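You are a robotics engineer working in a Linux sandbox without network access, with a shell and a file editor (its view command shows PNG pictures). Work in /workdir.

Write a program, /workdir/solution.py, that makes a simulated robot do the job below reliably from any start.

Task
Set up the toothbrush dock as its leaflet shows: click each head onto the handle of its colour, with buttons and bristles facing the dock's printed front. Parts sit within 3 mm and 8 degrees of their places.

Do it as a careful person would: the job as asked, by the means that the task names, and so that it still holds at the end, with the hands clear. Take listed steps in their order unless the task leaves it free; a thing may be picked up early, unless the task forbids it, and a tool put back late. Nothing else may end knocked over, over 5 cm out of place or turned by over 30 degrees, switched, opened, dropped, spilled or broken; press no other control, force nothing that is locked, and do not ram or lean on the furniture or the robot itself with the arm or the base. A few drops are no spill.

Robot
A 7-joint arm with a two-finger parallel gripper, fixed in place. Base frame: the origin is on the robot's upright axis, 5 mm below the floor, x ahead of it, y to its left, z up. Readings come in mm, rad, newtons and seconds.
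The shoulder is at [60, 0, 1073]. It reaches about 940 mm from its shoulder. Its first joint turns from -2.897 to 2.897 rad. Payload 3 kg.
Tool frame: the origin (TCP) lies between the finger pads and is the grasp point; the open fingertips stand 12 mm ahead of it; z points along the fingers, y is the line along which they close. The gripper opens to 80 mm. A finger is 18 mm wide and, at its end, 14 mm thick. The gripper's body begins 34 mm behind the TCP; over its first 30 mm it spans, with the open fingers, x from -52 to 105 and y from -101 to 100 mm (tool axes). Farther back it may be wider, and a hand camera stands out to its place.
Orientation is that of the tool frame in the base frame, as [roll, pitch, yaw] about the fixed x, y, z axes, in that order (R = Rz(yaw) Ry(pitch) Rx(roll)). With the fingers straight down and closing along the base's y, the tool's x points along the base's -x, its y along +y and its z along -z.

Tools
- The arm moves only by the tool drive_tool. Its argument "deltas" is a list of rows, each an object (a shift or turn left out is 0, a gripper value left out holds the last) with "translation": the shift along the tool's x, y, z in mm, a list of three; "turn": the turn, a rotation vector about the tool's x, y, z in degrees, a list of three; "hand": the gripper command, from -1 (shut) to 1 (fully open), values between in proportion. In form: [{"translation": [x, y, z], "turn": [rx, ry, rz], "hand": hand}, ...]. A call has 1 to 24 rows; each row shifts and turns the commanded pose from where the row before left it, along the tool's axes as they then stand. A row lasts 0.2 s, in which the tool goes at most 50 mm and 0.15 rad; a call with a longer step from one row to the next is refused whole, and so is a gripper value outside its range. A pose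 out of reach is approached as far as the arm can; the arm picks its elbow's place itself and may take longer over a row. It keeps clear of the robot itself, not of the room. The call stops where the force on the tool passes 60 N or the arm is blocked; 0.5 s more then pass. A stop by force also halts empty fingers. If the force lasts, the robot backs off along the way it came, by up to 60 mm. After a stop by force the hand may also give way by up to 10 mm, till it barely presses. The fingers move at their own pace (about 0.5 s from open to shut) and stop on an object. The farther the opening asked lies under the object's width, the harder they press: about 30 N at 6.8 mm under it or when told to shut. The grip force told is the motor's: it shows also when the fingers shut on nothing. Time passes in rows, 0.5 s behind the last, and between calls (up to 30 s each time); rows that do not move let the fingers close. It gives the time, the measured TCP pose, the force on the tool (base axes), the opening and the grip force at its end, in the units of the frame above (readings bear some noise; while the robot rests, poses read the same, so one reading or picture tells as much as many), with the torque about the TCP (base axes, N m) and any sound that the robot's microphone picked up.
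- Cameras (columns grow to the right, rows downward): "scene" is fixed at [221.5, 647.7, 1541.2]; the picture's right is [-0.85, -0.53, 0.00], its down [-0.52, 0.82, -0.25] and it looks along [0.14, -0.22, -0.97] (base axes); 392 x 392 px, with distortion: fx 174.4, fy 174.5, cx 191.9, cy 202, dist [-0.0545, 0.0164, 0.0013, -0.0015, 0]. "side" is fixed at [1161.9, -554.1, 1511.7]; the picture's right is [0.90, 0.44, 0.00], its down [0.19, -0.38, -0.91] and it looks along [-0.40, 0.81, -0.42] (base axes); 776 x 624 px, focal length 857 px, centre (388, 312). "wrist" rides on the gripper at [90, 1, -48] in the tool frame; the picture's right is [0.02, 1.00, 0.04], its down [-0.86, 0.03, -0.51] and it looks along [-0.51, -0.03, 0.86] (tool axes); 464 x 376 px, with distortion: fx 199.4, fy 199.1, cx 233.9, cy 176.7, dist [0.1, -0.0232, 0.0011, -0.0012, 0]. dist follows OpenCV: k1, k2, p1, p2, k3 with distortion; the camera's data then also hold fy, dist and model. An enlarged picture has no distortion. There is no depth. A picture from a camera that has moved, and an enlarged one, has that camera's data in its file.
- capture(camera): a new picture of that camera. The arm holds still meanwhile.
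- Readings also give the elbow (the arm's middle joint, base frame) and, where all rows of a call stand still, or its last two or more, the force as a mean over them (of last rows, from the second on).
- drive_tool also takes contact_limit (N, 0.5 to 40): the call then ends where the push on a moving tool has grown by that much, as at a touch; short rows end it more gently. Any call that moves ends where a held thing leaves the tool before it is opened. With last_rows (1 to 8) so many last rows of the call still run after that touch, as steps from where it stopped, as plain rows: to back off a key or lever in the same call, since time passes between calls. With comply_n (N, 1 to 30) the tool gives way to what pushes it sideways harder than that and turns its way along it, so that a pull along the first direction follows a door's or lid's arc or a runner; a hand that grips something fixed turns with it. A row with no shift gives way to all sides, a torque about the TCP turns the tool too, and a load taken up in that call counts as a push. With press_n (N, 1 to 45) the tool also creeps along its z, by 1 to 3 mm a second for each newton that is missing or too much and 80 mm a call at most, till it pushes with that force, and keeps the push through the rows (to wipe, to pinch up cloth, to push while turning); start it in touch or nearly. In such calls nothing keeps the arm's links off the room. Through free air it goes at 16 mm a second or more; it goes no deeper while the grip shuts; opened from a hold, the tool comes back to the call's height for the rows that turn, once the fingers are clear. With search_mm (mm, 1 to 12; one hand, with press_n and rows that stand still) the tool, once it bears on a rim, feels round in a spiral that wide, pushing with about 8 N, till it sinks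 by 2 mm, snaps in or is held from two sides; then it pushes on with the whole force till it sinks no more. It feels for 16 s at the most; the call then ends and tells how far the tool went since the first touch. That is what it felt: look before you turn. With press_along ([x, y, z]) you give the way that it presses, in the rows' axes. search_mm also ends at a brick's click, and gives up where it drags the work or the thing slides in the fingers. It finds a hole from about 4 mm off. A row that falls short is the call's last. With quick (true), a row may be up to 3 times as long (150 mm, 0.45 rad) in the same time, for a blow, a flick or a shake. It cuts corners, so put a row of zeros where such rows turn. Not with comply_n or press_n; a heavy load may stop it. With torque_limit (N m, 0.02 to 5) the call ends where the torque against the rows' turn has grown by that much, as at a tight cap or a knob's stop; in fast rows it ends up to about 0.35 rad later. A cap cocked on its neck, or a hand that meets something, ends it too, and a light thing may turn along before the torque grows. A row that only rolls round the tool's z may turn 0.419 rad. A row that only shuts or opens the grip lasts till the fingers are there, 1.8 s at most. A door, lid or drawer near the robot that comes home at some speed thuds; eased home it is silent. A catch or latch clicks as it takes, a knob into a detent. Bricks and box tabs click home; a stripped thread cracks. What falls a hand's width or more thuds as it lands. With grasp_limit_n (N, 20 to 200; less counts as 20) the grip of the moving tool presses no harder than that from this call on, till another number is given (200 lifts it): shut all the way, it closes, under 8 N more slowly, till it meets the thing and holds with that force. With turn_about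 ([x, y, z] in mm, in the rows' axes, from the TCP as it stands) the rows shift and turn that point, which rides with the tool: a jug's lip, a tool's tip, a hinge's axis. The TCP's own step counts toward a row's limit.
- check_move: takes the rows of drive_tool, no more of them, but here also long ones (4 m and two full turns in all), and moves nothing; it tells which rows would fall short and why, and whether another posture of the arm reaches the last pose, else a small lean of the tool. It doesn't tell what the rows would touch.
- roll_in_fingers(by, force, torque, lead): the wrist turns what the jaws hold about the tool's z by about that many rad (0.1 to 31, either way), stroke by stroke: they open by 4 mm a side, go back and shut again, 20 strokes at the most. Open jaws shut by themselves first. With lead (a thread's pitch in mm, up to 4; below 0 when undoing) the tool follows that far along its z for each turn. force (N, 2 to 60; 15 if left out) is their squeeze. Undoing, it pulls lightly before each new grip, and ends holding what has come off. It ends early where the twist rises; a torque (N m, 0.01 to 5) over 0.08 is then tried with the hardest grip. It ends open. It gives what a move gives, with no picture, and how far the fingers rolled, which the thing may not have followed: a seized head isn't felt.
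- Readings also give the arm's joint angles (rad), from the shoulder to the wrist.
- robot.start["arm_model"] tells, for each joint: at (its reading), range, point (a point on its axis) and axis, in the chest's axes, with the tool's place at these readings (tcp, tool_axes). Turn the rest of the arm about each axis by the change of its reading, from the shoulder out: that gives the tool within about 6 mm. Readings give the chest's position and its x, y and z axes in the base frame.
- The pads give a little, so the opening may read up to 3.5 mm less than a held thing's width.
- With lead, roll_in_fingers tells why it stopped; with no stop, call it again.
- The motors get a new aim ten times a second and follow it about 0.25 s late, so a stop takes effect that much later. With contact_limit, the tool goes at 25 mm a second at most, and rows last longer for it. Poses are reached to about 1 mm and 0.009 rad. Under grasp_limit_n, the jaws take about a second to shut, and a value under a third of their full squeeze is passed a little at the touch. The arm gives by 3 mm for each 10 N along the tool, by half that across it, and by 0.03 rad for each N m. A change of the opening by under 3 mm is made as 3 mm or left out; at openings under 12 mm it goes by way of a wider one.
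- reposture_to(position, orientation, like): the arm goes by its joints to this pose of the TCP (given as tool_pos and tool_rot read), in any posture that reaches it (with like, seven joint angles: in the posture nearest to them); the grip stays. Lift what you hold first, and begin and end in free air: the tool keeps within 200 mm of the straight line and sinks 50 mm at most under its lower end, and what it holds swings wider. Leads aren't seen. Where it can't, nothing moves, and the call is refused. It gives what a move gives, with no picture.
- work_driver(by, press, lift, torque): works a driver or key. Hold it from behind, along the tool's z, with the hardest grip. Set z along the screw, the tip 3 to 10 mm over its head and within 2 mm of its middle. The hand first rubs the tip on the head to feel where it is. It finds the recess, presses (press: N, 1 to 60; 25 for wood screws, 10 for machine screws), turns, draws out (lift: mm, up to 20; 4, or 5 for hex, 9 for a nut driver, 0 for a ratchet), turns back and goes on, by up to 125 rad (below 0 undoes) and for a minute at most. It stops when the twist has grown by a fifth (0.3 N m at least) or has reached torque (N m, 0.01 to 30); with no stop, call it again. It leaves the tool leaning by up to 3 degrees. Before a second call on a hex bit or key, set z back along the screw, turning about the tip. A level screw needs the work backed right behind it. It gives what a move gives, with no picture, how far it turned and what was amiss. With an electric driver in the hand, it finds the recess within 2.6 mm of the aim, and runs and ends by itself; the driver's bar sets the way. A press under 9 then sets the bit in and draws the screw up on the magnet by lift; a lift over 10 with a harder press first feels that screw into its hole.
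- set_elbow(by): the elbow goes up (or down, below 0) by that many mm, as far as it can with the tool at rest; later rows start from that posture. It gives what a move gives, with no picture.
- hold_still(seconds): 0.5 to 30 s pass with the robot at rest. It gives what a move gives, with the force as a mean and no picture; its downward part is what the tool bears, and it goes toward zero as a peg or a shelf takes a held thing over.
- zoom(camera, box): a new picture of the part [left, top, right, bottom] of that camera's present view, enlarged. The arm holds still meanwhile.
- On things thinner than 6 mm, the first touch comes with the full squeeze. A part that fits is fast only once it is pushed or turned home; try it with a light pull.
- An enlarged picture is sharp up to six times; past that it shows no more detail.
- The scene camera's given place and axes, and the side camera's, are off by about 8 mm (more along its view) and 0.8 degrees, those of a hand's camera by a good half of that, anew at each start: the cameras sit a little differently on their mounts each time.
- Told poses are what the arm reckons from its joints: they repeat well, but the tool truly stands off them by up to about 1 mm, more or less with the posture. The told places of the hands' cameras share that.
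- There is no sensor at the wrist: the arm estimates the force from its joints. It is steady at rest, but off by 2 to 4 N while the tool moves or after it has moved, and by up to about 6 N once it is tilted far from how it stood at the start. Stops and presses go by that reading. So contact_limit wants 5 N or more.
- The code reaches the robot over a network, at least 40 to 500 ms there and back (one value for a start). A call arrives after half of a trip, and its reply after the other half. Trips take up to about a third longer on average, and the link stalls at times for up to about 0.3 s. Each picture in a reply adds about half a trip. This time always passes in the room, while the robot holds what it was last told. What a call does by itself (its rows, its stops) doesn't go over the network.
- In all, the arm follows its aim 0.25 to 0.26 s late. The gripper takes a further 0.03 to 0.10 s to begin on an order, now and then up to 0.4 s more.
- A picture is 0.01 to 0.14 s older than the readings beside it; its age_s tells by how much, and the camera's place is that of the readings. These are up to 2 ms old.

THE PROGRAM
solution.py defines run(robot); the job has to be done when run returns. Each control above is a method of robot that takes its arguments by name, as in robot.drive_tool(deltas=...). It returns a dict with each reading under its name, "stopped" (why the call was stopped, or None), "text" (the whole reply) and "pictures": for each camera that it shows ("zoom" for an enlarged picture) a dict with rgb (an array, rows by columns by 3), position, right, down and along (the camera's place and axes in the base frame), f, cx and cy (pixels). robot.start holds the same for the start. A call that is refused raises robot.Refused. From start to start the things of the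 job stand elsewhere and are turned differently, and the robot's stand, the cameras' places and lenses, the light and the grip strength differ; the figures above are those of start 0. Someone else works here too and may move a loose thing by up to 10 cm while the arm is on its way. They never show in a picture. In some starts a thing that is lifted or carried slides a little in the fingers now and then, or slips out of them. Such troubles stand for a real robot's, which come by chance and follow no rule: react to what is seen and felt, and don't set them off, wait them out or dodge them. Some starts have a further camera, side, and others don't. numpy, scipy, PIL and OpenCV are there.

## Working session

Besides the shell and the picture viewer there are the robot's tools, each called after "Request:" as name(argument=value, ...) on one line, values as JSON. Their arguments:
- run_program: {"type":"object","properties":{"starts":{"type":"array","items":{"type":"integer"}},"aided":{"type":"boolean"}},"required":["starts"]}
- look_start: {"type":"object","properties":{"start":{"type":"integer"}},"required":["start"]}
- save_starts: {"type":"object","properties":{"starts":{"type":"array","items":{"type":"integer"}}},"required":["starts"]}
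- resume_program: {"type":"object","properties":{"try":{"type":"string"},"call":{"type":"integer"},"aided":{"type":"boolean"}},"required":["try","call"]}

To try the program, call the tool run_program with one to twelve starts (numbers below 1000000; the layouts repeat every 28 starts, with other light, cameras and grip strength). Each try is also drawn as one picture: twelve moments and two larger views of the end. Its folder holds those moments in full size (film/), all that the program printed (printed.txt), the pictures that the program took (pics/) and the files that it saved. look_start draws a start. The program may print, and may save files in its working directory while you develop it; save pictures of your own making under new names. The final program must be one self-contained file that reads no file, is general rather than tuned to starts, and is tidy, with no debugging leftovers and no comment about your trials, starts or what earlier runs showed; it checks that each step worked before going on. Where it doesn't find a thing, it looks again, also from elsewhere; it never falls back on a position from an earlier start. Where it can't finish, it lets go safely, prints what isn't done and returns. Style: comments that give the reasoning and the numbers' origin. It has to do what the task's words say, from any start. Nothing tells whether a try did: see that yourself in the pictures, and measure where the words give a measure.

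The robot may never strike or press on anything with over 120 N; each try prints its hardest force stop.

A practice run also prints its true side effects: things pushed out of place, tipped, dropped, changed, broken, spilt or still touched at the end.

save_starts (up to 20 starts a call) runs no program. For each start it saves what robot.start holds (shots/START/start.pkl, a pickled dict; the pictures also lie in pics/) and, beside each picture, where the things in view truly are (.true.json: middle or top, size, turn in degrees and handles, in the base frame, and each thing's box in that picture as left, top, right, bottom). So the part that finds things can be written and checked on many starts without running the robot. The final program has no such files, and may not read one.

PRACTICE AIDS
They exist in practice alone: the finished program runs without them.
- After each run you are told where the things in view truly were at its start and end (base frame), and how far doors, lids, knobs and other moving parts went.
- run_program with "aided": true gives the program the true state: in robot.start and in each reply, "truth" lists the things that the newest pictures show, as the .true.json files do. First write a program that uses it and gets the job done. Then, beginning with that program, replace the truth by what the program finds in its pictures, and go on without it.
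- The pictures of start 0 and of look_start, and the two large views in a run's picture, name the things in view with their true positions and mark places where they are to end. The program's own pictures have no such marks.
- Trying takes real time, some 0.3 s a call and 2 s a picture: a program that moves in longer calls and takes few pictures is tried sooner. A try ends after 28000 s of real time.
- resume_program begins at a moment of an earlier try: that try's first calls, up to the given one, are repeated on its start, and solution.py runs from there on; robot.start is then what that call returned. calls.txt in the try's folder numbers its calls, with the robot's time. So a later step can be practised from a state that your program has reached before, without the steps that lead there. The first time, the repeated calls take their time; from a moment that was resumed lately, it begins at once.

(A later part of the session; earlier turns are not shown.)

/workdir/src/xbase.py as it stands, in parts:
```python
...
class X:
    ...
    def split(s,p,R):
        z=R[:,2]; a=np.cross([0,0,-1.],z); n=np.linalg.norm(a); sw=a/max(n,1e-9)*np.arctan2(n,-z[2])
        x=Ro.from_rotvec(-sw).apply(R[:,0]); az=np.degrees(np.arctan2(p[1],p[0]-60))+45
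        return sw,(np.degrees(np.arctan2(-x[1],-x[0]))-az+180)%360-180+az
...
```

```bash
cd /workdir && cat src/s40_arm.py && cat src/s55_parts.py
```

```text
# ----------------------------------------------------------------------------
# The arm
# ----------------------------------------------------------------------------

class Trouble(Exception):
    """A step did not work out; the message says how."""


def hand_pose(place, yaw, tilt=0.0):
    """Fingers down and the camera looking along `yaw`; tilt swings the fingers that way."""
    return standing(place, yaw) @ turn('y', 180 - tilt)


def straight(A, B, step=25.0):
    """Poses from A (left out) to B, at most `step` mm and 0.14 rad apart."""
    change = untwist(inverse(A) @ B)
    count = int(max(norm(change[:3]) / step, norm(change[3:]) / 0.14)) + 1
    return [A @ twist(change * share) for share in np.linspace(0, 1, count + 1)[1:]]


def shift_of(A, B, radius):
    """About how far a thing of this radius moves between two poses."""
    return norm(untwist(inverse(A) @ B) * np.repeat((1, radius), 3))


class Arm:
    """Moves by absolute poses, and a model of what the arm can reach."""

    def __init__(self, robot):
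        self.robot, self.reply = robot, robot.start
        self.aim = self.T    # rows add to the commanded pose, which differs a little from the told one
        self.held = self.grip = None    # the part in the fingers, and how they hold it
        self.load = []    # boxes round that part, in the tool's axes
        self.blocks = []    # hand poses at which the arm was blocked by something unseen
        model = robot.start['arm_model']
        joints, axes = np.array(model['point']), np.array(model['axis'])
        self.shoulder = robot.start['chest position'] + joints[0]
        self.upper, self.fore = norm(joints[3] - joints[1]), norm(joints[4] - joints[3])
        self.crank = np.arccos(unit(joints[4] - joints[3]) @ axes[4])
        hand = model['tcp'] - joints[5]
        self.hand_length = hand @ axes[6]
        self.hand_offset = norm(hand - self.hand_length * axes[6])
        self.roll_range = np.degrees(model['range'][6])

    @property
    def T(self):
        return pose(self.reply['tool_pos'], Rotation.from_euler('xyz', self.reply['tool_rot']).as_matrix())

    @property
    def width(self):
        return self.reply['width']

    @property
    def force(self):
        return np.array(self.reply.get('mean force', self.reply['force']))

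    def heard(self, *sounds):
        return any(sound in line for line in self.reply['text'].splitlines() if 'heard' in line for sound in sounds)

    def hold(self, T):
        """Notes the hand's pose in the held part's frame, and the room that the part takes up."""
        part = self.held
        self.grip.T, part.T = T, self.T @ inverse(T)
        pieces = np.array_split(part.shape.cloud[np.argsort(part.shape.cloud[:, 2])] * part.scale, 4)
        sag = max(part.shape.high[2] * part.scale - T[2, 3] - 10, 0)    # it may slide down unnoticed on the way
        pieces[0] = np.r_[pieces[0], pieces[0] - sag * UP * (not self.grip.rough)]
        self.load = [(box.min(0), box.max(0)) for box in (carry(inverse(T), piece) for piece in pieces)]

    def forget_part(self):
        self.held, self.grip, self.load = None, None, []

    def bearing(self, place):
        return heading(place - self.shoulder)

    def wrist(self, T):
        """With the elbow up: the wrist's centre, the forearm's axis, and the way from there to the hand."""
        z = T[:3, 2]
        root = T[:3, 3] - self.hand_length * z
        forearm = unit((root - self.shoulder) * [1, 1, 0])
        for _ in range(4):
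            aside = unit(forearm - (forearm @ z) * z)
            centre = root - self.hand_offset * aside
            span = centre - self.shoulder
            length = norm(span)
            corner = (self.fore ** 2 + length ** 2 - self.upper ** 2) / (2 * self.fore * length)
            rise = np.arcsin(span[2] / length) - np.arccos(np.clip(corner, -1, 1)) - self.crank
            forearm = unit(span * [1, 1, 0]) * np.cos(rise) + UP * np.sin(rise)
        return centre, forearm, aside

    def roll(self, T):
        """The last joint's angle in degrees."""
        aside, middle = self.wrist(T)[2], self.roll_range.mean()
        return middle + wrap(np.degrees(np.arctan2(aside @ T[:3, 1], -aside @ T[:3, 0])) - middle)

    def slack(self, T):
        """By how many mm the arm could stretch farther."""
        return self.upper + self.fore - 4 - norm(self.wrist(T)[0] - self.shoulder)

    def spare(self, T):
        """Room to the nearest limit of stretch (mm) or of a wrist joint (degrees); under 0: none."""
        centre, forearm, _ = self.wrist(T)
        z, level = T[:3, 2], unit(np.cross(UP, forearm))
        return min(self.slack(T),
                   # Nearer, the arm folds up and the elbow swings out behind.
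                   (centre - self.shoulder) @ unit((T[:3, 3] - self.shoulder) * [1, 1, 0]) - 240,
                   np.degrees(np.arccos(forearm @ z)) - 15,    # a straight wrist is singular
                   140 - abs(heading([z @ np.cross(level, forearm), z @ level])),    # the forearm's twist
                   np.ptp(self.roll_range) / 2 - 10 - abs(self.roll(T) - self.roll_range.mean()))

    def between(self, A, B):
        """Poses from A (left out) to B, along which the last joint turns evenly, so within its range.

        If the wrist would straighten on the way, the hand comes upright in the middle."""
        ends = []
        for T in (A, B):
            axis = np.cross(-UP, T[:3, 2])
            ends.append(np.r_[T[:3, 3], unit(axis) * np.arctan2(norm(axis), -T[2, 2]), self.roll(T)])
        change = ends[1] - ends[0]
        count = int(max(norm(change[:3]) / 20, (norm(change[3:6]) + abs(np.radians(change[6]))) / 0.1)) + 1
        for righting in (0, 1):
            poses = []
            for share in np.linspace(0, 1, count + 1)[1:]:
                state = ends[0] + share * change
                state[3:6] *= 1 - righting * np.sin(np.pi * share)
                T = twist(state[:6]) @ hand_pose((0, 0, 0), 0)
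                poses.append(T @ turn('z', state[6] - self.roll(T)))
            if all(self.wrist(T)[1] @ T[:3, 2] < np.cos(np.radians(15)) for T in poses):
                break
        return poses

    def drive(self, poses, **options):
        """One row for each pose, or more if the step is too long. Tells whether all of them ran."""
        rows = []
        for goal in poses:
            for T in straight(self.aim, goal, 45):
                step = untwist(inverse(self.aim) @ T)
                rows.append({'translation': step[:3].tolist(), 'turn': np.degrees(step[3:]).tolist()})
                self.aim = T
        for first in range(0, len(rows), 24):
            self.reply = self.robot.drive_tool(deltas=rows[first:first + 24], **options)
            if self.held:
                self.hold(self.grip.T)
            if 'blocked' in str(self.reply['stopped']):
                self.blocks.append(self.T)
            if self.reply['stopped'] or 'out of reach' in self.reply['text']:
                self.aim = self.T
                return False
        return True

    def follow(self, poses, **options):
        if not self.drive(poses, **options):
            raise Trouble(f"a move ended early ({self.reply['stopped'] or 'out of reach'})")

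    def move(self, goal):
        return self.drive(self.between(self.aim, goal))

    def go(self, goal, step=25.0, **options):
        self.follow(straight(self.aim, goal, step), **options)

    def ease(self, goal, stages=4, **options):
        """A short move through free air, in stages that even out the reckoning of the aim.

        The joints come to rest up to 0.7 mm off at the tool, anew each time, so each stage's
        miss counts only by its share of the mean."""
        for k in range(stages):
            self.aim = self.aim @ twist(untwist(inverse(self.aim) @ self.T) / (k + 1))
            self.go(shifted(goal, UP * 1.3 * (stages - 1 - k)), step=10, **options)

    def wound_up(self):
        """Whether the first joint points far away from the hand.

        While the upper arm stands upright, the first and third joints can drift against each
        other without moving the hand. Later the first one then runs into its end."""
        return abs(np.degrees(self.reply['joint angles'][0]) - self.bearing(self.T[:3, 3])) > 75

    def unwind(self):
        """Brings the arm into the upright plane through the hand, which has to be in free air."""
        like = np.multiply(self.robot.start['joint angles'], [0, 1, 0, 1, 0, 1, 0])
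        like[0] = np.radians(self.bearing(self.T[:3, 3]))
        with contextlib.suppress(self.robot.Refused):    # the posture that it has may still do
            self.reply = self.robot.reposture_to(position=list(self.reply['tool_pos']),
                                                 orientation=list(self.reply['tool_rot']), like=like.tolist())
            self.aim = self.T
        note('unwind', like, np.array(self.reply['joint angles']), self.reply['text'][-200:].replace('\n', '|'))  #D

    def jaws(self, opening, **options):
        hand = float(np.clip(opening / 40 - 1, -1, 1))
        self.reply = self.robot.drive_tool(deltas=[{'hand': hand}, {}, {}], **options)
        if self.reply['stopped']:
            self.aim = self.T
        if self.width < min(opening, 80) - 4:    # a change of under 3 mm may be left out
            raise Trouble('the fingers did not open')


SLANTS = (-30, -15, 0, 17, 34)    # of the hand over a lying part, toward that part's foot


@dataclasses.dataclass(eq=False)
class Part(Body):
    """A part of the set. Places and sizes are at scale 1; T is None while it is not found."""

    name: str
    shape: Shape
    paint: str
    seat: tuple              # its foot's place on the dock
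    depth: float             # how far it goes into or onto that seat
    holds: list              # (hand yaws, the pads' middle, cost) in its own frame
    waists: list             # (hand yaws, height, cost): where to take it when it lies
    rests: list              # places on the dock where it stands safely, turned any way
    slim: bool = False       # so round that it can wobble between the pads
    period: int = 360        # the turn after which it looks the same
    squeeze: float = 200     # N; 200 is the full grip, 20 the lightest
    push: float = TOUCH      # N, the most that seating it may take
    rise: float = HOVER      # from how high it has to come straight down to its seat
    base: Body = None        # the handle that it clicks onto
    under: Body = None       # the cover that will hide it
    T: np.ndarray = None
    scale: float = 1.0
    last: np.ndarray = None  # where its foot was when it went missing
    checked: bool = False    # seen in its seat since it was put there
    clicked: bool = False
    dropped: bool = False    # slipped out, and not set down since: even in its seat, it may not be home
    hemmed: bool = False     # no move has been found for it, so a slow, fine search for grips is due
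    seatings: int = 0        # how often it has been put there
    set_aside: int = 0       # how often it has been moved to make room for another part

    def clears_hand(self, T):
        return gap(HAND, carry(inverse(T), self.shape.cloud * self.scale), 4) > 3

    def between_pads(self, T, reach=9):
        """How far along the closing line its surface lies, within reach of the pads' middle."""
        x, y, z = (carry(inverse(T), np.r_[self.shape.points, self.shape.cloud] * self.scale) - PADS).T
        return np.r_[0, y[(abs(x) < reach) & (abs(z) < reach)]]

    def girth(self, T, reach=9):
        return np.ptp(self.between_pads(T, reach))

    def slides(self, T, narrowing):
        """The slides down through the pads that would let the fingers close by so much, likeliest first.

        Where the part tapers, this tells a slide better than a picture does."""
        losses = self.girth(T) - np.array([self.girth(shifted(T, UP * slide)) for slide in range(45)])
        if losses[5] < 0.3 and narrowing < 2:    # on straight sides the pads have merely settled
            narrowing = 0
        misses = abs(losses - narrowing)
        fitting = np.flatnonzero(misses < misses.min() + 0.3)
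        return fitting[:22:3] if len(fitting) > 7 else np.array([misses.argmin()])

    def grips(self):
        """Grips from above, for the part as it stands."""
        grips = []
        for yaws, middle, cost in self.holds:
            for yaw, tilt in itertools.product(yaws, range(-60, 61, 10)):
                T = hand_pose(np.multiply(middle, self.scale), yaw, tilt) @ pose(-PADS)
                if self.clears_hand(T):
                    width = self.girth(T)
                    grips.append(Grip(T, T, width, width + 7, cost + (tilt / 25) ** 2))
        return grips

    def all_grips(self, things):
        """things: the points of all else that is known."""
        tipped = lean(self.T)
        search = (range(-40, 41, 10), (0, -3, 3, -6, 6), (-45, *SLANTS)) if self.hemmed else ()
        return (self.grips if tipped < 25 else []) + (self.rough_grips(things, *search) if tipped > 8 else [])

    def pinch(self, T, things, cost, skew=0, roll=0):
        """The rough grip at T, or so far over it that the closing fingertips pass over all else.

        The pads will swing the part round by `skew` degrees and roll it by `roll`. None if they
        would not reach its widest place; a grip is dear unless they reach 2.5 mm past it."""
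        up, pads = self.T[2, :3], pose(carry(T, PADS))
        swing = pads @ twist([0, 0, 0, *np.radians(skew) * up]) @ inverse(pads)
        if skew and not apart(things[things[:, 2] > self.middle()[2]], [self.moved(self.T @ swing)], 1.5).all():
            cost += 12    # swinging round, it would shove a neighbour
        widest = self.girth(turn('z', roll) @ T, 6.5)
        least = max(self.cloud()[:, 2].min() + 2.3 - lowest(fingers(0), self.T @ T).min(), 0)
        for lift in least + np.array([0, 0.7, 1.5, 2.5, 4, 6, 9, 12, 15, 18]):
            approach, shut = (way @ shifted(T, up * lift) for way in (swing, turn('z', roll)))
            lack = max(widest - self.girth(shut, 6.5), 0)
            if lack > 0.9:
                break
            loose, tight = self.between_pads(approach, 13), self.between_pads(shut)
            approach, shut = (P @ pose((0, (y.min() + y.max()) / 2, 0)) for P, y in ((approach, loose), (shut, tight)))
            width, opening = np.ptp(tight), np.ptp(loose) + 5
            swept = np.concatenate([fingers(stage) for stage in np.linspace(width, opening, 3)])
            if gap(swept, carry(inverse(self.T @ approach), things), 3) > 2.1:
                cost += abs(skew) / 8 + abs(roll) / 15 + lift / 4 + 25 * lack
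                return Grip(approach, shut, width, opening, cost, rough=True)
        return None

    def rough_grips(self, things, skews=(0, -20, 20, -40, 40), nudges=(0,), slants=SLANTS):
        """Grips for the part as it lies or leans.

        Across it, the hand slants toward its foot, so that taking and standing it up share the
        quarter turn. End to end it can only be lifted out of a gap and laid down elsewhere."""
        grips, things = [], things[~apart(things, [self], 60)]
        waists = [(yaws, z + nudge, cost + abs(nudge) / 2) for yaws, z, cost in self.waists for nudge in nudges]
        for (yaws, height, cost), way, slant in itertools.product(waists, (1, -1), slants):
            yaw, tilt = heading(-way * self.T[2, :3]), way * (lean(self.T) - slant)
            roll = min((wrap(square - yaw) for square in yaws), key=abs)
            T = hand_pose(UP * height * self.scale, yaw, tilt) @ pose(-PADS)
            if abs(roll) < 50:
                grips += [self.pinch(T, things, cost + (tilt / 40) ** 2, skew, roll) for skew in skews]
        for way, slant in itertools.product((90, -90), (0, -20, 20)) if lean(self.T) > 80 else ():
            T = hand_pose(self.middle(), heading(self.T[:3, 2]) + way, slant) @ pose(-PADS)
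            grips.append(self.pinch(inverse(self.T) @ T, things, 8))
        ground = self.cloud()[:, 2].min()
        return [grip for grip in grips if grip and lowest(HAND, self.T @ grip.approach).min() > ground + 2
                and grip.opening < 81 and self.clears_hand(grip.approach) and self.clears_hand(grip.T)]


def leaflet_steps():
    """The parts, grouped by the leaflet's steps 2 to 6; within a step their order is free.

    A firm grip slips least, so solid parts get the full one, and hollow ones less the softer they are."""
    faces, sides, all_round, any_way = (0, 180), (90, 270), range(0, 360, 15), range(360)
    plate = [(-112, 0, PLATE), (-17.5, -35, PLATE), (-62, -34, PLATE)]

    cover = Part('cover', COVER, None, (76, 24, PLATE), 8,
                 [(faces, (x, 0, 74), abs(x) / 15) for x in (0, -15, 15)] + [(sides, (0, 0, 74), 0.5)],
                 [(faces + sides, z, 0) for z in (50, 68)], [(-112, 0, 28), plate[1]],
                 period=180, squeeze=38, push=35, rise=95)
    # A head is held by its disc; off the pads' middle, if a neighbour stands close.
    head = ([(faces, (x, -2.9, 59), abs(x) / 2) for x in (0, -4, 4)]
            + [(sides, (0, y, 59), 1 + abs(y) / 2) for y in (0, -5, 5)],
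            [(any_way, 9, 3), (any_way, 20, 1), (any_way, 44, 4), (sides, 59, 0), (faces, 59, 2)])
    spares = [Part(f'{side} yellow head', head_shape('yellow'), 'yellow', (x, 24, 28), 18, *head, plate,
                   slim=True, push=25, under=cover) for side, x in (('right', 88), ('left', 64))]
    floss = Part('floss box', FLOSS, 'orange', (62, -33, PLATE), 10,
                 [(faces, (x, 0, 36), abs(x) / 10) for x in (0, -13, 13)] + [(sides, (0, 0, 37), 1)],
                 [(faces + sides, z, abs(36 - z) / 10) for z in (11, 22, 34, 39)], plate, period=180, squeeze=45)
    tube = Part('toothpaste tube', TUBE, 'green', (128, -22, PLATE), 14,
                [(faces, (0, 0, 90), 0), (faces, (0, 0, 97), 2)],
                [(faces + sides, z, abs(z - 60) / 15) for z in (30, 45, 60, 75, 90)], plate,
                slim=True, period=180, squeeze=26)
    cup = Part('cup', CUP, 'blue', (-112, 0, PLATE), 8, [(all_round[::2], (0, 0, 64), 0)],
               [(any_way, 44, 0), (any_way, 53, 2), (any_way, 62, 7)], plate[:2], period=45, squeeze=20)
    handles = [Part(f'{paint} handle', handle_shape(paint), paint, (x, 10, PLATE), 22,
                    # As low as the shaft lets the hand come, for higher up it tapers ever more.
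                    [(all_round, (0, 0, z), (z - 104) / 4) for z in (104, 107, 109, 111, 113)],
                    [(any_way, z, abs(z - 70) / 30) for z in (52, 70, 88)], [(x, 10, PLATE), *plate[1:]],
                    slim=True, rise=105)    # so high, its foot shows clear of the socket of its colour
               for paint, x in (('teal', -45), ('pink', 10))]
    heads = [Part(f'{handle.paint} head', head_shape(handle.paint), handle.paint, (*handle.seat[:2], PLATE + 122),
                  22, *head, plate[1:], slim=True, push=46, base=handle) for handle in handles]
    return [spares, [cover], [tube, floss, cup], handles, heads]
```

```bash
cd /workdir && ls runs/044* && grep -n "left the tool\|TROUBLE" runs/044*/printed.txt | head -20; grep -n "left the" runs/044*/calls.txt | head; head -5 runs/044*/calls.txt; cat src/xdebug.py; cat src/xresume.py
```

```text
calls.txt
data.pkl
film
film.png
log.txt
pics
printed.txt
solution.py
1 2.4 s drive_tool
2 2.7 s zoom
3 3.9 s zoom
4 7.5 s drive_tool
5 8.4 s drive_tool


# ---- dev only
import pickle,time,traceback
np.set_printoptions(precision=2,suppress=True,linewidth=200)
DEBUG={'truth':[],'t':0,'n':0,'pics':[],'q':[]}
def note(*a):
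    f=lambda x: f'{x:.2f}' if isinstance(x,(float,np.floating)) else '['+' '.join(f'{y:.1f}' for y in x)+']' if isinstance(x,np.ndarray) and x.ndim==1 else str(x)
    with open('log.txt','a') as o: print(DEBUG['n'],*map(f,a),file=o)
def deg(T): return untwist(T)*[1,1,1,57.3,57.3,57.3]
NAMES={'cover':'clear brush cover','floss box':'floss box','toothpaste tube':'toothpaste tube','cup':'rinse cup','teal handle':'teal toothbrush handle','pink handle':'pink toothbrush handle','teal head':'teal brush head','pink head':'pink brush head'}
def err(p):
    c=[t for t in DEBUG['truth'] if t['name']==NAMES.get(p.name,'yellow brush head')]
    if not c: return p.T[:3,3]
    t=min(c,key=lambda t:norm(t['centre']-p.middle())); return 'err %.1f %.1f %.1f yaw %.0f tilt %.0f/%s'%(*(p.middle()-t['centre']),wrap(heading(p.T[:3,0])-t.get('yaw',0),p.period),lean(p.T),t.get('tilt'))
def gripinfo(g): return np.r_[wrap(heading(g.T[:3,1])-90),np.degrees(np.arctan2(-g.T[2,0],-g.T[2,2])),carry(g.T,[0,0,3])]
def heard(arm): return ''
LAST={}
class Spy:
    def __init__(s,r): s.r=r; s.start=r.start; s.Refused=r.Refused
    def __getattr__(s,k):
        def f(**a):
            r=getattr(s.r,k)(**a); DEBUG['n']+=1
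            if r.get('pictures') and 'truth' in r:
                DEBUG['truth']=r['truth']; h=DEBUG['job'].arm.held
                for t in r['truth']:
                    if 'centre' not in t: continue
                    L=LAST.setdefault(t['name'],[]); c=np.array(t['centre'],float); d=min([norm(c-x) for x in L],default=0)
                    mine=h and NAMES.get(h.name,'yellow brush head')==t['name'] or any(p.T is not None and NAMES.get(p.name,'yellow brush head')==t['name'] and norm(p.middle()-c)<4 for p in DEBUG['job'].parts)
                    if d>1.5 and not mine and not('yellow' in t['name'] and len(L)<2): note('MOVED',t['name'],d,L[-1],c,t.get('yaw'),t.get('tilt'),'tcp',DEBUG['job'].arm.T[:3,3])
                    if d>1.5 or not L: L.append(c)
            if 'joint angles' in r: DEBUG['q'].append((DEBUG['n'],r['joint angles'],r['tool_pos'],r['tool_rot'],r['elbow'],r['width']))
            if k=='zoom': DEBUG['pics'].append((DEBUG['n'],DEBUG['job'].arm.T,DEBUG['job'].arm.width,[p.T for p in DEBUG['job'].parts],r.get('truth')))
            odd=[l for l in r['text'].split('\n') if k=='drive_tool' and l.split(':')[0] not in('t','tool_pos','tool_rot','force','moment','width','finger_force','joint angles','elbow','chest position','chest axes','mean force','stops so far',"joints allow a turn about the tool's z of")]
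            odd=[l for l in odd if not l.startswith('stopped')]
            if r['stopped'] or odd: note('!!',r['stopped'],odd)
            return r
        return f
_run=run
def run(robot):
    t0=time.time()
    try: _run(Spy(robot))
    except Exception: note(traceback.format_exc()); print('EXC',traceback.format_exc()[-300:])
    j=DEBUG['job']; note('end',time.time()-t0,time.process_time(),len(DEBUG['pics']))
    d=j.scene.dock
    pickle.dump(dict(q=DEBUG['q'],pics=DEBUG['pics'],mount=j.eye.mount,dock=d and (d.T,d.scale),clutter=j.scene.clutter,start=robot.start),open('data.pkl','wb'))


# ---- resume harness: RESUME=(run, call of a picture whose part poses are right, lost part or None)
_init=Job.__init__
def init(self,robot):
    name,n,lost=RESUME; D=pickle.load(open(f'/workdir/runs/{name}/data.pkl','rb')); now=robot.start; robot.start=pickle.load(open('/workdir/runs/042_start31/data.pkl','rb'))['start']
    _init(self,robot); a,s=self.arm,self.scene; a.reply=robot.r.hold_still(seconds=0.5); a.aim=a.T
    s.dock=Body(DOCK,*D['dock']); s.measured=True; self.eye.mount=D['mount']; s.clutter=D['clutter']
    homes=[]; D0=pickle.load(open('/workdir/runs/042_start31/data.pkl','rb')); robot.start=D0['start']; tr=[t for q in D['pics'] if q[0]<=n for t in q[4] if t['name']=='toothbrush tray'][-1]; s.tray=Body(TRAY,standing([*tr['centre'][:2],s.dock.T[2,3]],tr['yaw']),s.dock.scale)
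    n0=[int(l.split()[0]) for l in open(f'/workdir/runs/{name}/log.txt') if ' plan ' in l][0]
    for p,T0,T in zip(self.parts,[q for q in D['pics'] if q[0]>n0][0][3],[q for q in D['pics'] if q[0]<=n][-1][3]):
        p.T,p.scale=T,s.dock.scale; homes.append(T0[:3,3]); p.checked=s.sits(p)
        if p.name==lost: s.lose(p); p.last=a.T[:3,3]
    c=D['clutter']; c=c[cKDTree(np.array(homes)[:,:2]).query(c[:,:2])[0]>70]; s.clouds=[c]
Job.__init__=init
```

```bash
cd /workdir && grep -v "MOVED toothpaste" runs/044*/log.txt | grep -n "left the\|TROUBLE" | cut -c1-200 | head; python3 - <<'E'
import pickle,glob,re
for f in sorted(glob.glob('runs/0[2-4]*/log.txt')):
    L=[l for l in open(f) if '!!' in l and 'left' in l and 'tool' in l]
    if not L: continue
    try: D=pickle.load(open(f.replace('log.txt','data.pkl'),'rb'))
    except Exception as e: continue
    if 'q' not in D: continue
    plans=[(int(l.split()[0]),' '.join(l.split()[2:4])) for l in open(f) if ' plan ' in l or ' room ' in l]
    for l in L:
        n=int(l.split()[0]); who=[p for k,p in plans if k<=n][-1:]
        print(f[5:18],n,who,[ (q[0],q[5]) for q in D['q'] if n-2<=q[0]<=n+4 and len(q)>5])
E
```

```text
78:276 !! stopped in row 9: the held thing left the tool; the commanded pose is now the measured one ['heard: thud']
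79:276 TROUBLE a move ended early (stopped in row 9: the held thing left the tool; the commanded pose is now the measured one)
102:375 TROUBLE the fingers did not close on the toothpaste tube
147:496 TROUBLE the toothpaste tube does not go into its place
025_start29/l 253 ['cover 1'] [(251, 39.0), (252, 33.3), (253, 16.8), (254, 0.0), (255, 0.0), (256, 0.0)]
026_start38/l 354 ['left yellow'] [(352, 27.7), (353, 12.9), (354, 0.0), (355, 0.0), (356, 0.0), (357, 0.0), (358, 0.0)]
028_start34/l 215 ['toothpaste tube'] [(213, 9.6), (214, 9.6), (215, 0.0), (216, 0.0), (217, 0.0), (218, 0.0)]
028_start34/l 407 ['toothpaste tube'] [(406, 29.2), (407, 18.5), (408, 18.5), (409, 18.5), (410, 18.5)]
028_start34/l 456 ['toothpaste tube'] [(454, 31.4), (455, 31.4), (456, 8.5), (457, 0.0), (458, 0.0), (459, 0.0)]
031_start58/l 205 ['cover 1'] [(203, 32.3), (204, 32.3), (205, 0.0), (206, 0.0), (207, 0.0), (208, 0.0)]
031_start89/l 147 ['cover 1'] [(145, 35.1), (146, 35.3), (147, 15.5), (148, 0.0), (149, 0.0), (150, 0.0)]
031_start91/l 218 ['toothpaste tube'] [(216, 18.3), (217, 9.9), (218, 0.0), (219, 0.0), (220, 0.0), (221, 0.0), (222, 0.0)]
031_start91/l 299 ['floss box'] [(299, 0.0), (300, 0.0), (301, 0.0), (302, 0.0)]
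031_start93/l 249 ['floss box'] [(247, 16.7), (248, 16.7), (249, 0.0), (250, 0.0), (251, 0.0), (252, 0.0), (253, 0.0)]
032_start91/l 253 ['floss box'] [(251, 14.3), (252, 14.3), (253, 0.0), (254, 0.0), (255, 0.0), (256, 0.0)]
033_start89/l 70 ['right yellow'] [(68, 12.6), (69, 12.6), (70, 0.0), (71, 0.0), (72, 0.0), (73, 0.0)]
038_start43/l 752 ['cup 15'] [(750, 55.6), (751, 55.6), (752, 27.7), (753, 0.0), (754, 0.0), (755, 0.0), (756, 0.0)]
041_start18/l 257 ['floss box'] [(255, 15.5), (256, 15.5), (257, 0.0), (258, 0.0), (259, 0.0), (260, 0.0), (261, 0.0)]
041_start18/l 309 ['cup 74'] [(307, 61.4), (308, 54.8), (309, 48.8), (310, 29.6), (311, 0.0), (312, 0.0)]
042_start31/l 103 ['right yellow'] [(101, 11.8), (102, 11.7), (103, 0.0), (104, 0.0), (105, 0.0), (106, 0.0)]
043_start31/l 399 ['toothpaste tube'] [(397, 10.1), (398, 10.1), (399, 0.0), (400, 0.0), (401, 0.0), (402, 0.0)]
044_start31/l 276 [] [(274, 0.2), (276, 0.0), (277, 0.0), (278, 0.0), (279, 0.0)]
```

```bash
cd /workdir && tail -3 solution.py | cut -c1-200; grep -n RESUME solution.py | cut -c1-150; awk '$1>=385 && $1<=440' runs/043_start31/log.txt | cut -c1-220 | head -30; echo; awk '$1>=205 && $1<=240' runs/028_start34/log.txt | cut -c1-220 | head -14; echo;  awk '$1>=210 && $1<=240' runs/031_start91/log.txt | cut -c1-220 | head -14; grep -n "TUBE" -A8 src/s25_models.py | head -30
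```

```text
    c=D['clutter']; c=c[cKDTree(np.array(homes)[:,:2]).query(c[:,:2])[0]>70]; s.clouds=[c]
Job.__init__=init
RESUME=('043_start31',393,'toothpaste tube')
2189:# ---- resume harness: RESUME=(run, call of a picture whose part poses are right, lost part or None)
2192:    name,n,lost=RESUME; D=pickle.load(open(f'/workdir/runs/{name}/data.pkl','rb')); now=robot.start; robot.start=pickle.load(open('/workdir/runs/
2202:RESUME=('043_start31',393,'toothpaste tube')
385 confirm 0.82
385 inspect cover 2 0.83 0.83 1.16 err 0.5 0.3 -0.9 yaw 1 tilt 0/0
385 plan toothpaste tube 1 5.85 [-180.0 20.0 0.0 0.0 89.7] [128.0 -22.0 20.0] 0.01
390  see [0.5 -0.3 0.5 0.0 0.0 0.6] 0.82 err -0.2 0.0 0.6 yaw 0 tilt 0/0
393  see [-0.1 0.0 -0.2 0.0 0.0 0.4] 0.84 err -0.2 0.0 0.5 yaw 0 tilt 0/0
396  shut 10.10 11.95 30.90
399 !! stopped in row 5: the held thing left the tool; the commanded pose is now the measured one []
399 TROUBLE a move ended early (stopped in row 5: the held thing left the tool; the commanded pose is now the measured one)
403 MOVED toothpaste tube 140.85 [502.0 359.0 876.0] [623.0 293.0 847.0] 138.00 101 tcp [601.2 191.6 1065.7]
405 confirm 0.84
405 dock anew 0 0 [648.1 204.6 816.2]
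416 found toothpaste tube 3 0.37 err -9.4 -11.7 45.6 yaw 68 tilt 0/101
416 tray 0.76 [444.5 467.9 816.1] []
416 fallen? toothpaste tube 0.69 err 7.7 8.6 -0.9 yaw -0 tilt 113/101
426 fallen! toothpaste tube 5 0.92 err -0.2 -0.3 -0.2 yaw -0 tilt 102/101
426 plan toothpaste tube 1 26.81 [-90.0 -101.6 0.0 -3.0 89.1] [-112.0 0.0 20.0] 0.00
430  see [0.4 -0.1 -0.7 -1.0 -0.3 -0.7] 0.95 err -0.9 -0.9 -0.9 yaw 0 tilt 102/101
433  see [-0.0 0.1 0.4 0.7 0.1 0.2] 0.84 err -0.4 -0.6 -0.4 yaw 0 tilt 102/101
436  shut 40.50 37.70 20.70

206  review teal handle 0.44 59.15
207  see [0.0 -0.1 0.3 0.0 0.0 0.2] 0.67 err -0.1 0.6 1.1 yaw 1 tilt 0/0
210  see [0.2 0.0 0.3 0.0 0.0 0.0] 0.68 err -0.3 0.5 1.4 yaw 1 tilt 0/0
213  shut 9.60 11.29 18.20
215 !! stopped in row 18: the held thing left the tool; the commanded pose is now the measured one []
215 TROUBLE a move ended early (stopped in row 18: the held thing left the tool; the commanded pose is now the measured one)
219 MOVED toothpaste tube 190.52 [278.0 520.0 882.0] [396.0 378.0 835.0] 76.00 94 tcp [460.8 399.9 1074.6]
221 dock anew 0.88 [500.0 416.7 825.4]
232 found toothpaste tube 3 0.00 None
232 tray 0.68 [219.4 624.9 824.6] []
232 fallen? toothpaste tube 0.90 err -0.4 0.0 0.1 yaw 0 tilt 94/94

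210  review teal handle 0.69 90.91
211  see [-0.3 0.3 -0.1 0.0 0.0 0.5] 0.80 err -0.2 0.1 -0.9 yaw -1 tilt 0/0
214  see [-0.1 0.1 -0.0 0.0 0.0 -0.0] 0.74 err -0.2 0.2 -0.9 yaw -1 tilt 0/0
217  shut 9.90 11.12 16.40
218 !! stopped in row 5: the held thing left the tool; the commanded pose is now the measured one []
218 TROUBLE a move ended early (stopped in row 5: the held thing left the tool; the commanded pose is now the measured one)
223 unwind [0.7 -0.1 0.0 2.2 0.0 1.0 0.0] [0.7 -0.4 0.0 2.2 0.0 1.4 -0.0] ce: 8.4|joint angles: [0.693, -0.44, 0.019, 2.231, 0.005, 1.353, -0.01]|elbow: [13.1, -36.9, 1394.0]|chest position: [0.2, -0.1, 1073.2]|chest axe
227 dock anew 0.86 [638.4 203.3 815.5]
239 found toothpaste tube 3 0.84 err 1.2 -1.1 -1.2 yaw 0 tilt 0/0
72:TUBE = Shape(('any', np.array([oval(0, 0, 0), oval(13, 13, 0), oval(13.2, 13, 20), oval(13.8, 12, 38.4)])),
73-             ('green', np.array([oval(13.8, 12, 38.4), oval(16.9, 7.3, 72), oval(19.4, 2.3, 105.3)])),
74-             ('any', np.array([oval(19.4, 2.3, 105.3), oval(20, 1, 112), oval(0, 0, 112)])))
75-COVER = Shape(('clear', block([(26.4, 14.4, 79.5), (26.4, 14.4, 0), (27.9, 15.9, 0), (27.9, 15.9, 81.5),
76-                               (0, 0, 81.5)])), creases=True)
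77-
78-# A finger with its pad's face at y = 0, in the tool's axes; a little oversize, since it
79-# serves to mask what the finger hides.
80-FINGER = Shape(('unused', np.array([oblong(hx, (y1 - y0) / 2, z) + (0, (y0 + y1) / 2, 0) for hx, y0, y1, z in (
```

```bash
cd /workdir && cat src/s60_scene.py
```

```text
# ----------------------------------------------------------------------------
# The scene: what stands where
# ----------------------------------------------------------------------------

# (side, slant, distance) of views that together show a thing from all round.
ALL_ROUND = [(-60, 35, 280), (20, 35, 280), (100, 35, 280), (180, 25, 280)]


class Scene:
    def __init__(self, arm, parts):
        self.arm, self.eye, self.parts = arm, Eye(arm), parts
        self.dock, self.measured = None, False
        self.clouds, self.clutter = [], NOTHING
        self.tray = Body(TRAY)

    def bodies(self, *but):
        return [body for body in (self.dock, *self.parts) if body.T is not None and body not in but]

    def room(self, *but):
        tray = [] if self.tray.T is None else [self.tray]
        return Room(self.arm, self.dock.T[2, 3], self.bodies(self.arm.held, *but) + tray, self.clutter)

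    def place(self, spot, yaw=0):
        return self.dock.T @ standing(np.multiply(spot, self.dock.scale), yaw)

    def on_dock(self, part):
        return floor_at(self.dock.own(part.T[:3, 3])) == PLATE

    def docked(self):
        return list(filter(self.on_dock, self.bodies(self.dock, self.arm.held)))

    def is_loose(self, part):
        """Whether it can be lifted without taking something else along."""
        return not (part.clicked or any(other.clicked and other.base is part for other in self.parts)
                    or (part.under and self.sits(part.under)))

    def spots(self, part, count=3):
        """The part's rests on the dock, then the places on the tray that have most room."""
        spots = list(self.dock.at(part.rests))
        if self.tray.T is not None:
            grid = self.tray.at(list(itertools.product(range(-120, 121, 10), range(-70, 71, 10), [TRAY_FLOOR])))
            for spot in grid[np.argsort(-self.room(part).plan_view(grid[0, 2]).query(grid[:, :2])[0])]:
                if len(spots) < len(part.rests) + count and all(norm(spot - other) > 45 for other in spots):
                    spots.append(spot)
        return np.array(spots)

    def aloft(self, bearing, tilt=0):
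        """A hand pose in front of the counter, as high as its tallest things, with the upper arm upright."""
        return standing(self.arm.shoulder, bearing) @ hand_pose((420 + 2 * tilt, 0, 110), 0, tilt)

    def travel(self, T):
        """Takes the hand to T round all that is known. Tells whether T was within reach."""
        arm, room = self.arm, self.room()
        for again in (False, True):
            if arm.wound_up() and (again or not arm.held):    # a part goes out over the floor only at need
                if arm.drive(room.route(self.aloft(np.clip(arm.bearing(arm.T[:3, 3]), -60, 60)))):
                    arm.unwind()
            arrived = arm.drive(room.route(T))
            if arm.reply['stopped']:
                raise Trouble(f"a move ended early ({arm.reply['stopped']})")
            if arrived or not arm.wound_up():
                break
        return arrived

    def face(self, place, side, slant, distance, steps=()):
        """Turns the camera on a place, from `side` degrees off the dock's front, if it can."""
        T = self.eye.stance(place, heading(self.dock.T[:3, 1]) + side, slant, distance, self.room(), steps)
        return T is not None and (self.travel(T) or norm((self.arm.T - T)[:3, 3]) < 30)

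    def circle(self, place, radius, stances):
        return [self.eye.round_about(place, radius) for stance in stances if self.face(place, *stance)]

    def sidesteps(self, place):
        """Views for a relief, from high over the counter's front."""
        steps = [(0, 0, 0), (50, 0, 20), (0, 45, 0), (-40, 0, -15), (0, -60, 0)]
        if not any(self.face(place, side, 35, 380, steps) for side in (0, -30, 30)):
            return []
        middle = self.arm.aim
        views = [self.eye.round_about(place, 300) for step in steps if self.arm.move(middle @ pose(step))]
        return views if len(views) > 3 else []

    def add_clutter(self, *clouds):
        """Keeps the points that stand high and belong to no known body, each as a column.

        False matches lie thinly, so they are weeded out of each cloud before they can add up."""
        floor = self.dock.T[2, 3] + 32    # the hand's body seldom comes lower
        self.clouds += [thinned(cloud[cloud[:, 2] > floor], 5) for cloud in clouds]
        self.clouds = [cloud[apart(cloud, self.bodies(), 22)] for cloud in self.clouds]
        points = np.concatenate([cloud[cKDTree(cloud).query_ball_point(cloud, 22, return_length=True) >= 18]
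                                 for cloud in self.clouds])
        columns = (points[:, None] - np.outer(np.arange(0, 400, 8), UP)).reshape(-1, 3)
        self.clutter = thinned(columns[columns[:, 2] > floor], 8)

    def spot_dock(self, scale=1.0):
        """Sweeps the hand camera round, beginning where the fixed camera is aimed."""
        arm, fixed = self.arm, self.arm.robot.start['pictures']['scene']
        first = arm.bearing(np.add(fixed['position'], np.multiply(fixed['along'], 700)))
        go = self.travel if self.dock else arm.move
        best = (SEEN, None)
        # No step is so wide that its chord would pass close to the robot's body.
        for tilt, swing in itertools.product((10, 25), (0, -25, 25, 50, 80, 10, -50, -80, -35)):
            if best[0] < SEEN + 0.1 and go(self.aloft(first + swing, tilt)):    # a weak match may be chance
                matches = [find_dock(self.eye.view(), scale)]
                if matches[0][1]:    # the whole field may be too coarse to be sure
                    matches.append(find_dock(self.eye.view(matches[0][1].corners()), scale))
                note('spot', *[match[0] for match in matches])  #D
                best = max(best, *matches, key=lambda found: found[0])
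        if not best[1]:
            raise Trouble('the dock was not found')
        return best[1]

    def measure(self):
        """Finds the dock and what stands round it, and calibrates the camera on the way."""
        self.dock = self.spot_dock()
        sets = [views for views in (self.sidesteps(self.dock.at((x, 0, 110))) for x in (-130, 130)) if views]
        far = [view for views in sets for view in views[::2]]
        self.eye.mount, self.dock = calibrate(far, self.dock)
        self.map(sets)
        near = self.circle(self.dock.at((-15, 0, 30)), 160,
                           [(0, 50, 280), (-70, 30, 230), (0, 20, 200), (80, 30, 230), (170, 30, 230)])
        self.eye.mount, self.dock = calibrate(far[::2] + near, self.dock)
        note('cal', deg(self.eye.mount), self.dock.T[:3, 3], self.dock.scale, len(near))  #D
        self.map(sets)
        for body in (self.tray, *self.parts):
            body.scale = self.dock.scale
        self.measured = True

    def map(self, sets):
        for view in itertools.chain(*sets):
            view.T = view.told @ self.eye.mount
        self.clouds = []
        self.add_clutter(*(relief(views)[0] for views in sets))

    def follow_dock(self):
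        """Measures the dock anew, and looks round for it if it is gone from its place."""
        for _ in range(2):
            views = self.circle(self.dock.at((0, 0, 50)), 190, [(-35, 30, 280), (30, 30, 280)])
            for x, y in itertools.product((0, -16, 16), repeat=2):
                found = fit(self.dock.moved(self.place((x, y, 0))), views, self.bodies(self.dock),
                            (9, 9, 0, 0, 0, 0.05, 0), (9, 5, 3, 1.5, 0.8))
                if self.confirms(views, found):
                    note('dock anew', x, y, found.T[:3, 3])  #D
                    self.move_dock(found)
                    return self.review(views, self.docked())
            found = self.spot_dock(self.dock.scale)
            found.T[2, 3] = self.dock.T[2, 3]
            self.move_dock(found)
        raise Trouble('the dock could not be measured')

    def confirms(self, views, dock):
        """Whether the views show the dock at this pose. What stands on it hides much of it, but counts too."""
        bodies = [dock, *(part.moved(dock.T @ inverse(self.dock.T) @ part.T) for part in self.docked())]
        screens = bodies + self.bodies(self.dock, *self.docked())
        met, total = np.sum([tally(body, views, [other for other in screens if other is not body], 1)
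                             for body in bodies], 0)
        note('confirm', met / (total + 8))  #D
        return met > (SEEN - 0.05) * (total + 8)

    def move_dock(self, dock):
        """Takes over a new pose of the dock; what stands on it goes along."""
        for part in self.docked():
            part.T = dock.T @ inverse(self.dock.T) @ part.T
        self.dock = dock

    def lose(self, part):
        part.last, part.T, part.checked = part.T[:3, 3], None, False

    def review(self, views, parts):
        """Notes which of these parts are gone: the views should show them, and do not."""
        for part in parts:
            if not (part.under and self.sits(part.under)):
                # Within 3.5 mm there is mostly some edge or other, but none of the part's colour.
                met, total = tally(part, views, self.bodies(part), 3.5, part.shape.paint == (part.paint or 'clear'))
                note(' review', part.name, met / (total + 1e-6), total) if met < 0.7 * total else 0  #D
                if met < 0.42 * (total - 45):    # a sliver may be hidden by something unknown
                    self.lose(part)

    def missing(self):
        """Tall before short, so that a handle is not taken for the head of its colour."""
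        return sorted((part for part in self.parts if part.T is None),
                      key=lambda part: (not part.paint, -part.shape.high[2]))

    def seek(self):
        """Looks for what is missing: where it was last, round what turns up, then along the counter."""
        places = [part.last for part in self.missing() if part.last is not None]
        places += list(self.dock.at([(x, y, 0) for y in (30, 250, -110) for x in (-390, -620, -150, 150, 400)]))
        while places and self.missing():
            found = self.look_round(np.r_[places.pop(0)[:2], self.dock.T[2, 3] + 70])
            if found:
                places.insert(0, np.mean([part.middle() for part in found], 0))

    def look_round(self, place):
        """Gives the missing parts that it finds round this place."""
        views = self.sidesteps(place)
        if not views:
            return []
        # What falls may knock its neighbours over.
        self.review(views[::2], [part for part in self.bodies(self.dock) if norm(part.middle() - place) < 270])
        missing = self.missing()
        cloud = relief(views)
        self.add_clutter(cloud[0])
        cloud = within(cloud, place, 270)    # farther out, few of the views show a thing
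        found, close = self.identify(missing, cloud, views[::2]), []
        if found:
            middle, radius = cv2.minEnclosingCircle(np.float32([part.middle()[:2] for part in found]))
            close = self.circle(np.r_[middle, self.dock.T[2, 3] + 55], radius + 75, ALL_ROUND)
            self.identify(missing, cloud, views[:1] + close)
        self.follow_tray(views[::2] + close)
        for part in self.missing():
            # One that was never seen more likely stands elsewhere, as long as others are missing or turning up.
            if part.last is not None or (len(self.missing()) < 3 and not found):
                # Much else is as pale as the cover, so it is sought in a smaller patch at a time.
                self.identify_fallen(part, cloud if part.paint else within(cloud, place, 180), views[::2])
        self.add_clutter()
        return [part for part in missing if part.T is not None]

    def follow_tray(self, views):
        feet = [part.T[:3, 3] for part in self.bodies(self.dock)
                if part.shape.high[2] > 100 and lean(part.T) < 4 and not self.on_dock(part)]
        score, tray = find_tray(self.tray, feet, views, self.bodies())
        note('tray', score, tray.T is not None and tray.T[:3, 3], [t['centre'] for t in DEBUG['truth'] if t['name'] == 'toothbrush tray'])  #D
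        if score > SEEN + 0.05:
            self.tray = tray

    def identify(self, parts, cloud, views):
        for part in parts:
            score, found = find_standing(part, cloud, views, self.bodies(part), self.dock)
            part.T = found.T if score > SEEN + 0.05 else None
            note('found', part.name, len(views), score, found and err(found))  #D
        return [part for part in parts if part.T is not None]

    def identify_fallen(self, part, cloud, views):
        """A first match from afar only tells where to take a closer look."""
        score, found = find_fallen(part, cloud, views, self.bodies(), self.dock)
        note('fallen?', part.name, score, found and err(found))  #D
        if score > SEEN - 0.15:
            size = part.shape.high[2]
            views = self.circle(found.middle(), size / 2 + 45, ALL_ROUND) + views[:1]
            score, found = find_fallen(part, within(cloud, found.middle(), size), views, self.bodies(), self.dock)
            note('fallen!', part.name, len(views), score, found and err(found))  #D
            if score > SEEN + 0.05:
                if not part.paint and part.last is not None:
                    found = toppled(found, part.last)
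                part.T = found.T if lean(found.T) > 4 else standing(found.T[:3, 3], heading(found.T[:3, 0]))
                self.ground(part)

    def ground(self, part):
        """Raises a part that was measured to lie a little inside the counter, the tray or the dock."""
        sunk = -self.dock.own(part.cloud())[:, 2].min()
        for body, level in ((self.tray, TRAY_FLOOR), (self.dock, PLATE)):
            if body.T is not None:
                points = body.own(part.cloud())
                over = np.all(abs(points[:, :2]) < body.shape.high[:2] - 4, 1)
                sunk = np.max(level - points[over, 2], initial=sunk)
        part.T = shifted(part.T, UP * np.clip(sunk * part.scale, 0, 3))

    def mend_turn(self, head):
        """From afar, a head's turn can be misjudged; from just above, its disc shows it well.
        Gives the degrees by which it has been corrected."""
        views, others = [self.eye.view(head.corners(), 8)], self.bodies(head)
        found = fit(head, views, others, (3, 3, 2, 0, 0, 0.1, 0), (5, 3, 1.5, 0.7))
        score, turned = best_fit(spun(found), views, others, (1, 1, 1, 0, 0, 0.4, 0), 2)
        note(' turn', score, merit(turned, views, others, 0.4) - merit(found, views, others, 0.4), err(found), err(turned))  #D
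        if score < SEEN - 0.1 or merit(turned, views, others, 0.4) < merit(found, views, others, 0.4) + 0.08:
            return 0
        change, head.T = inverse(head.T) @ turned.T, turned.T
        return abs(heading(change[:3, 0]))

    def off_seat(self, part):
        """By how many mm and degrees a part is off its place on the dock."""
        T = inverse(self.place(part.seat)) @ part.T
        middle = (0, 0, part.shape.high[2] / 2)
        turned = abs(wrap(heading(T[:3, 0]), part.period)) if part.period >= 180 else 0
        return norm(carry(T, middle) - middle), max(turned, lean(T))

    def sits(self, part):
        """The task allows 3 mm and 8 degrees. A part has to keep well within that at first, which leaves
        room for the measuring error. Where seating it again would not help, it may go up to the limit."""
        settled = part.checked or part.clicked or part.seatings > 2
        return part.T is not None and np.all(np.less(self.off_seat(part), (3, 7) if settled else (2.2, 4.5)))

    def remeasure(self, part, views):
        """Fits a seated part to these views, and gives its likeness."""
        others = self.bodies(part)
        # Few edges tell a round part's turn, so it is left quite free, lest the expected one prevail.
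        found = fit(part, views, others, (2, 2, 4, 0.03, 0.03, 0.4, 0), (5, 3, 1.5, 0.8, 0.6, 0.6))
        if part.period == 360:
            turned = best_fit(spun(found), views, others, (1, 1, 1, 0.01, 0.01, 0.2, 0), 3)[1]
            if merit(turned, views, others) > merit(found, views, others) + 0.12:    # pale stone may add 0.06
                found = turned
        note('inspect', part.name, len(views), likeness(found, views, others), *self.off_seat(found), err(found))  #D
        part.T = found.T
        return likeness(part, views, others)

    def inspect(self, parts):
        """Measures these parts afresh from the dock's front. Tells whether all of them sit well."""
        corners = np.concatenate([part.corners() for part in parts])
        corners = np.r_[corners, self.dock.at([(-65, -45, PLATE), (100, 40, PLATE)])]
        middle = (corners.min(0) + corners.max(0)) / 2
        views = list(itertools.islice((self.eye.view(corners) for side in (-40, 10, 45, -15)
                                       if self.face(middle, side, 45, 260)), 2))
        dock = fit(self.dock, views, self.bodies(self.dock), (2, 2, 2, 0, 0, 0.005, 0), (3, 1.5, 0.8))
        if not self.confirms(views, dock):
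            raise Trouble('the dock is not seen at its place')
        for view in views:    # the dock cannot have risen, so that much is the camera's error
            view.T = shifted(view.T, UP * (self.dock.T - dock.T)[2, 3])
        dock.T[2, 3] = self.dock.T[2, 3]
        self.move_dock(dock)
        for part in parts:
            score = self.remeasure(part, views)
            # These views are too coarse to be sure of a round part's turn, or to touch a part again.
            if part.period == 360 or score < SEEN or not self.sits(part):
                close = [self.eye.view(part.corners()) for side in (-15, 20) if self.face(part.middle(), side, 45, 220)]
                score = self.remeasure(part, views + close)
            if score < SEEN - 0.1:
                self.lose(part)
            part.checked = self.sits(part)
        return all(part.checked for part in parts)
```

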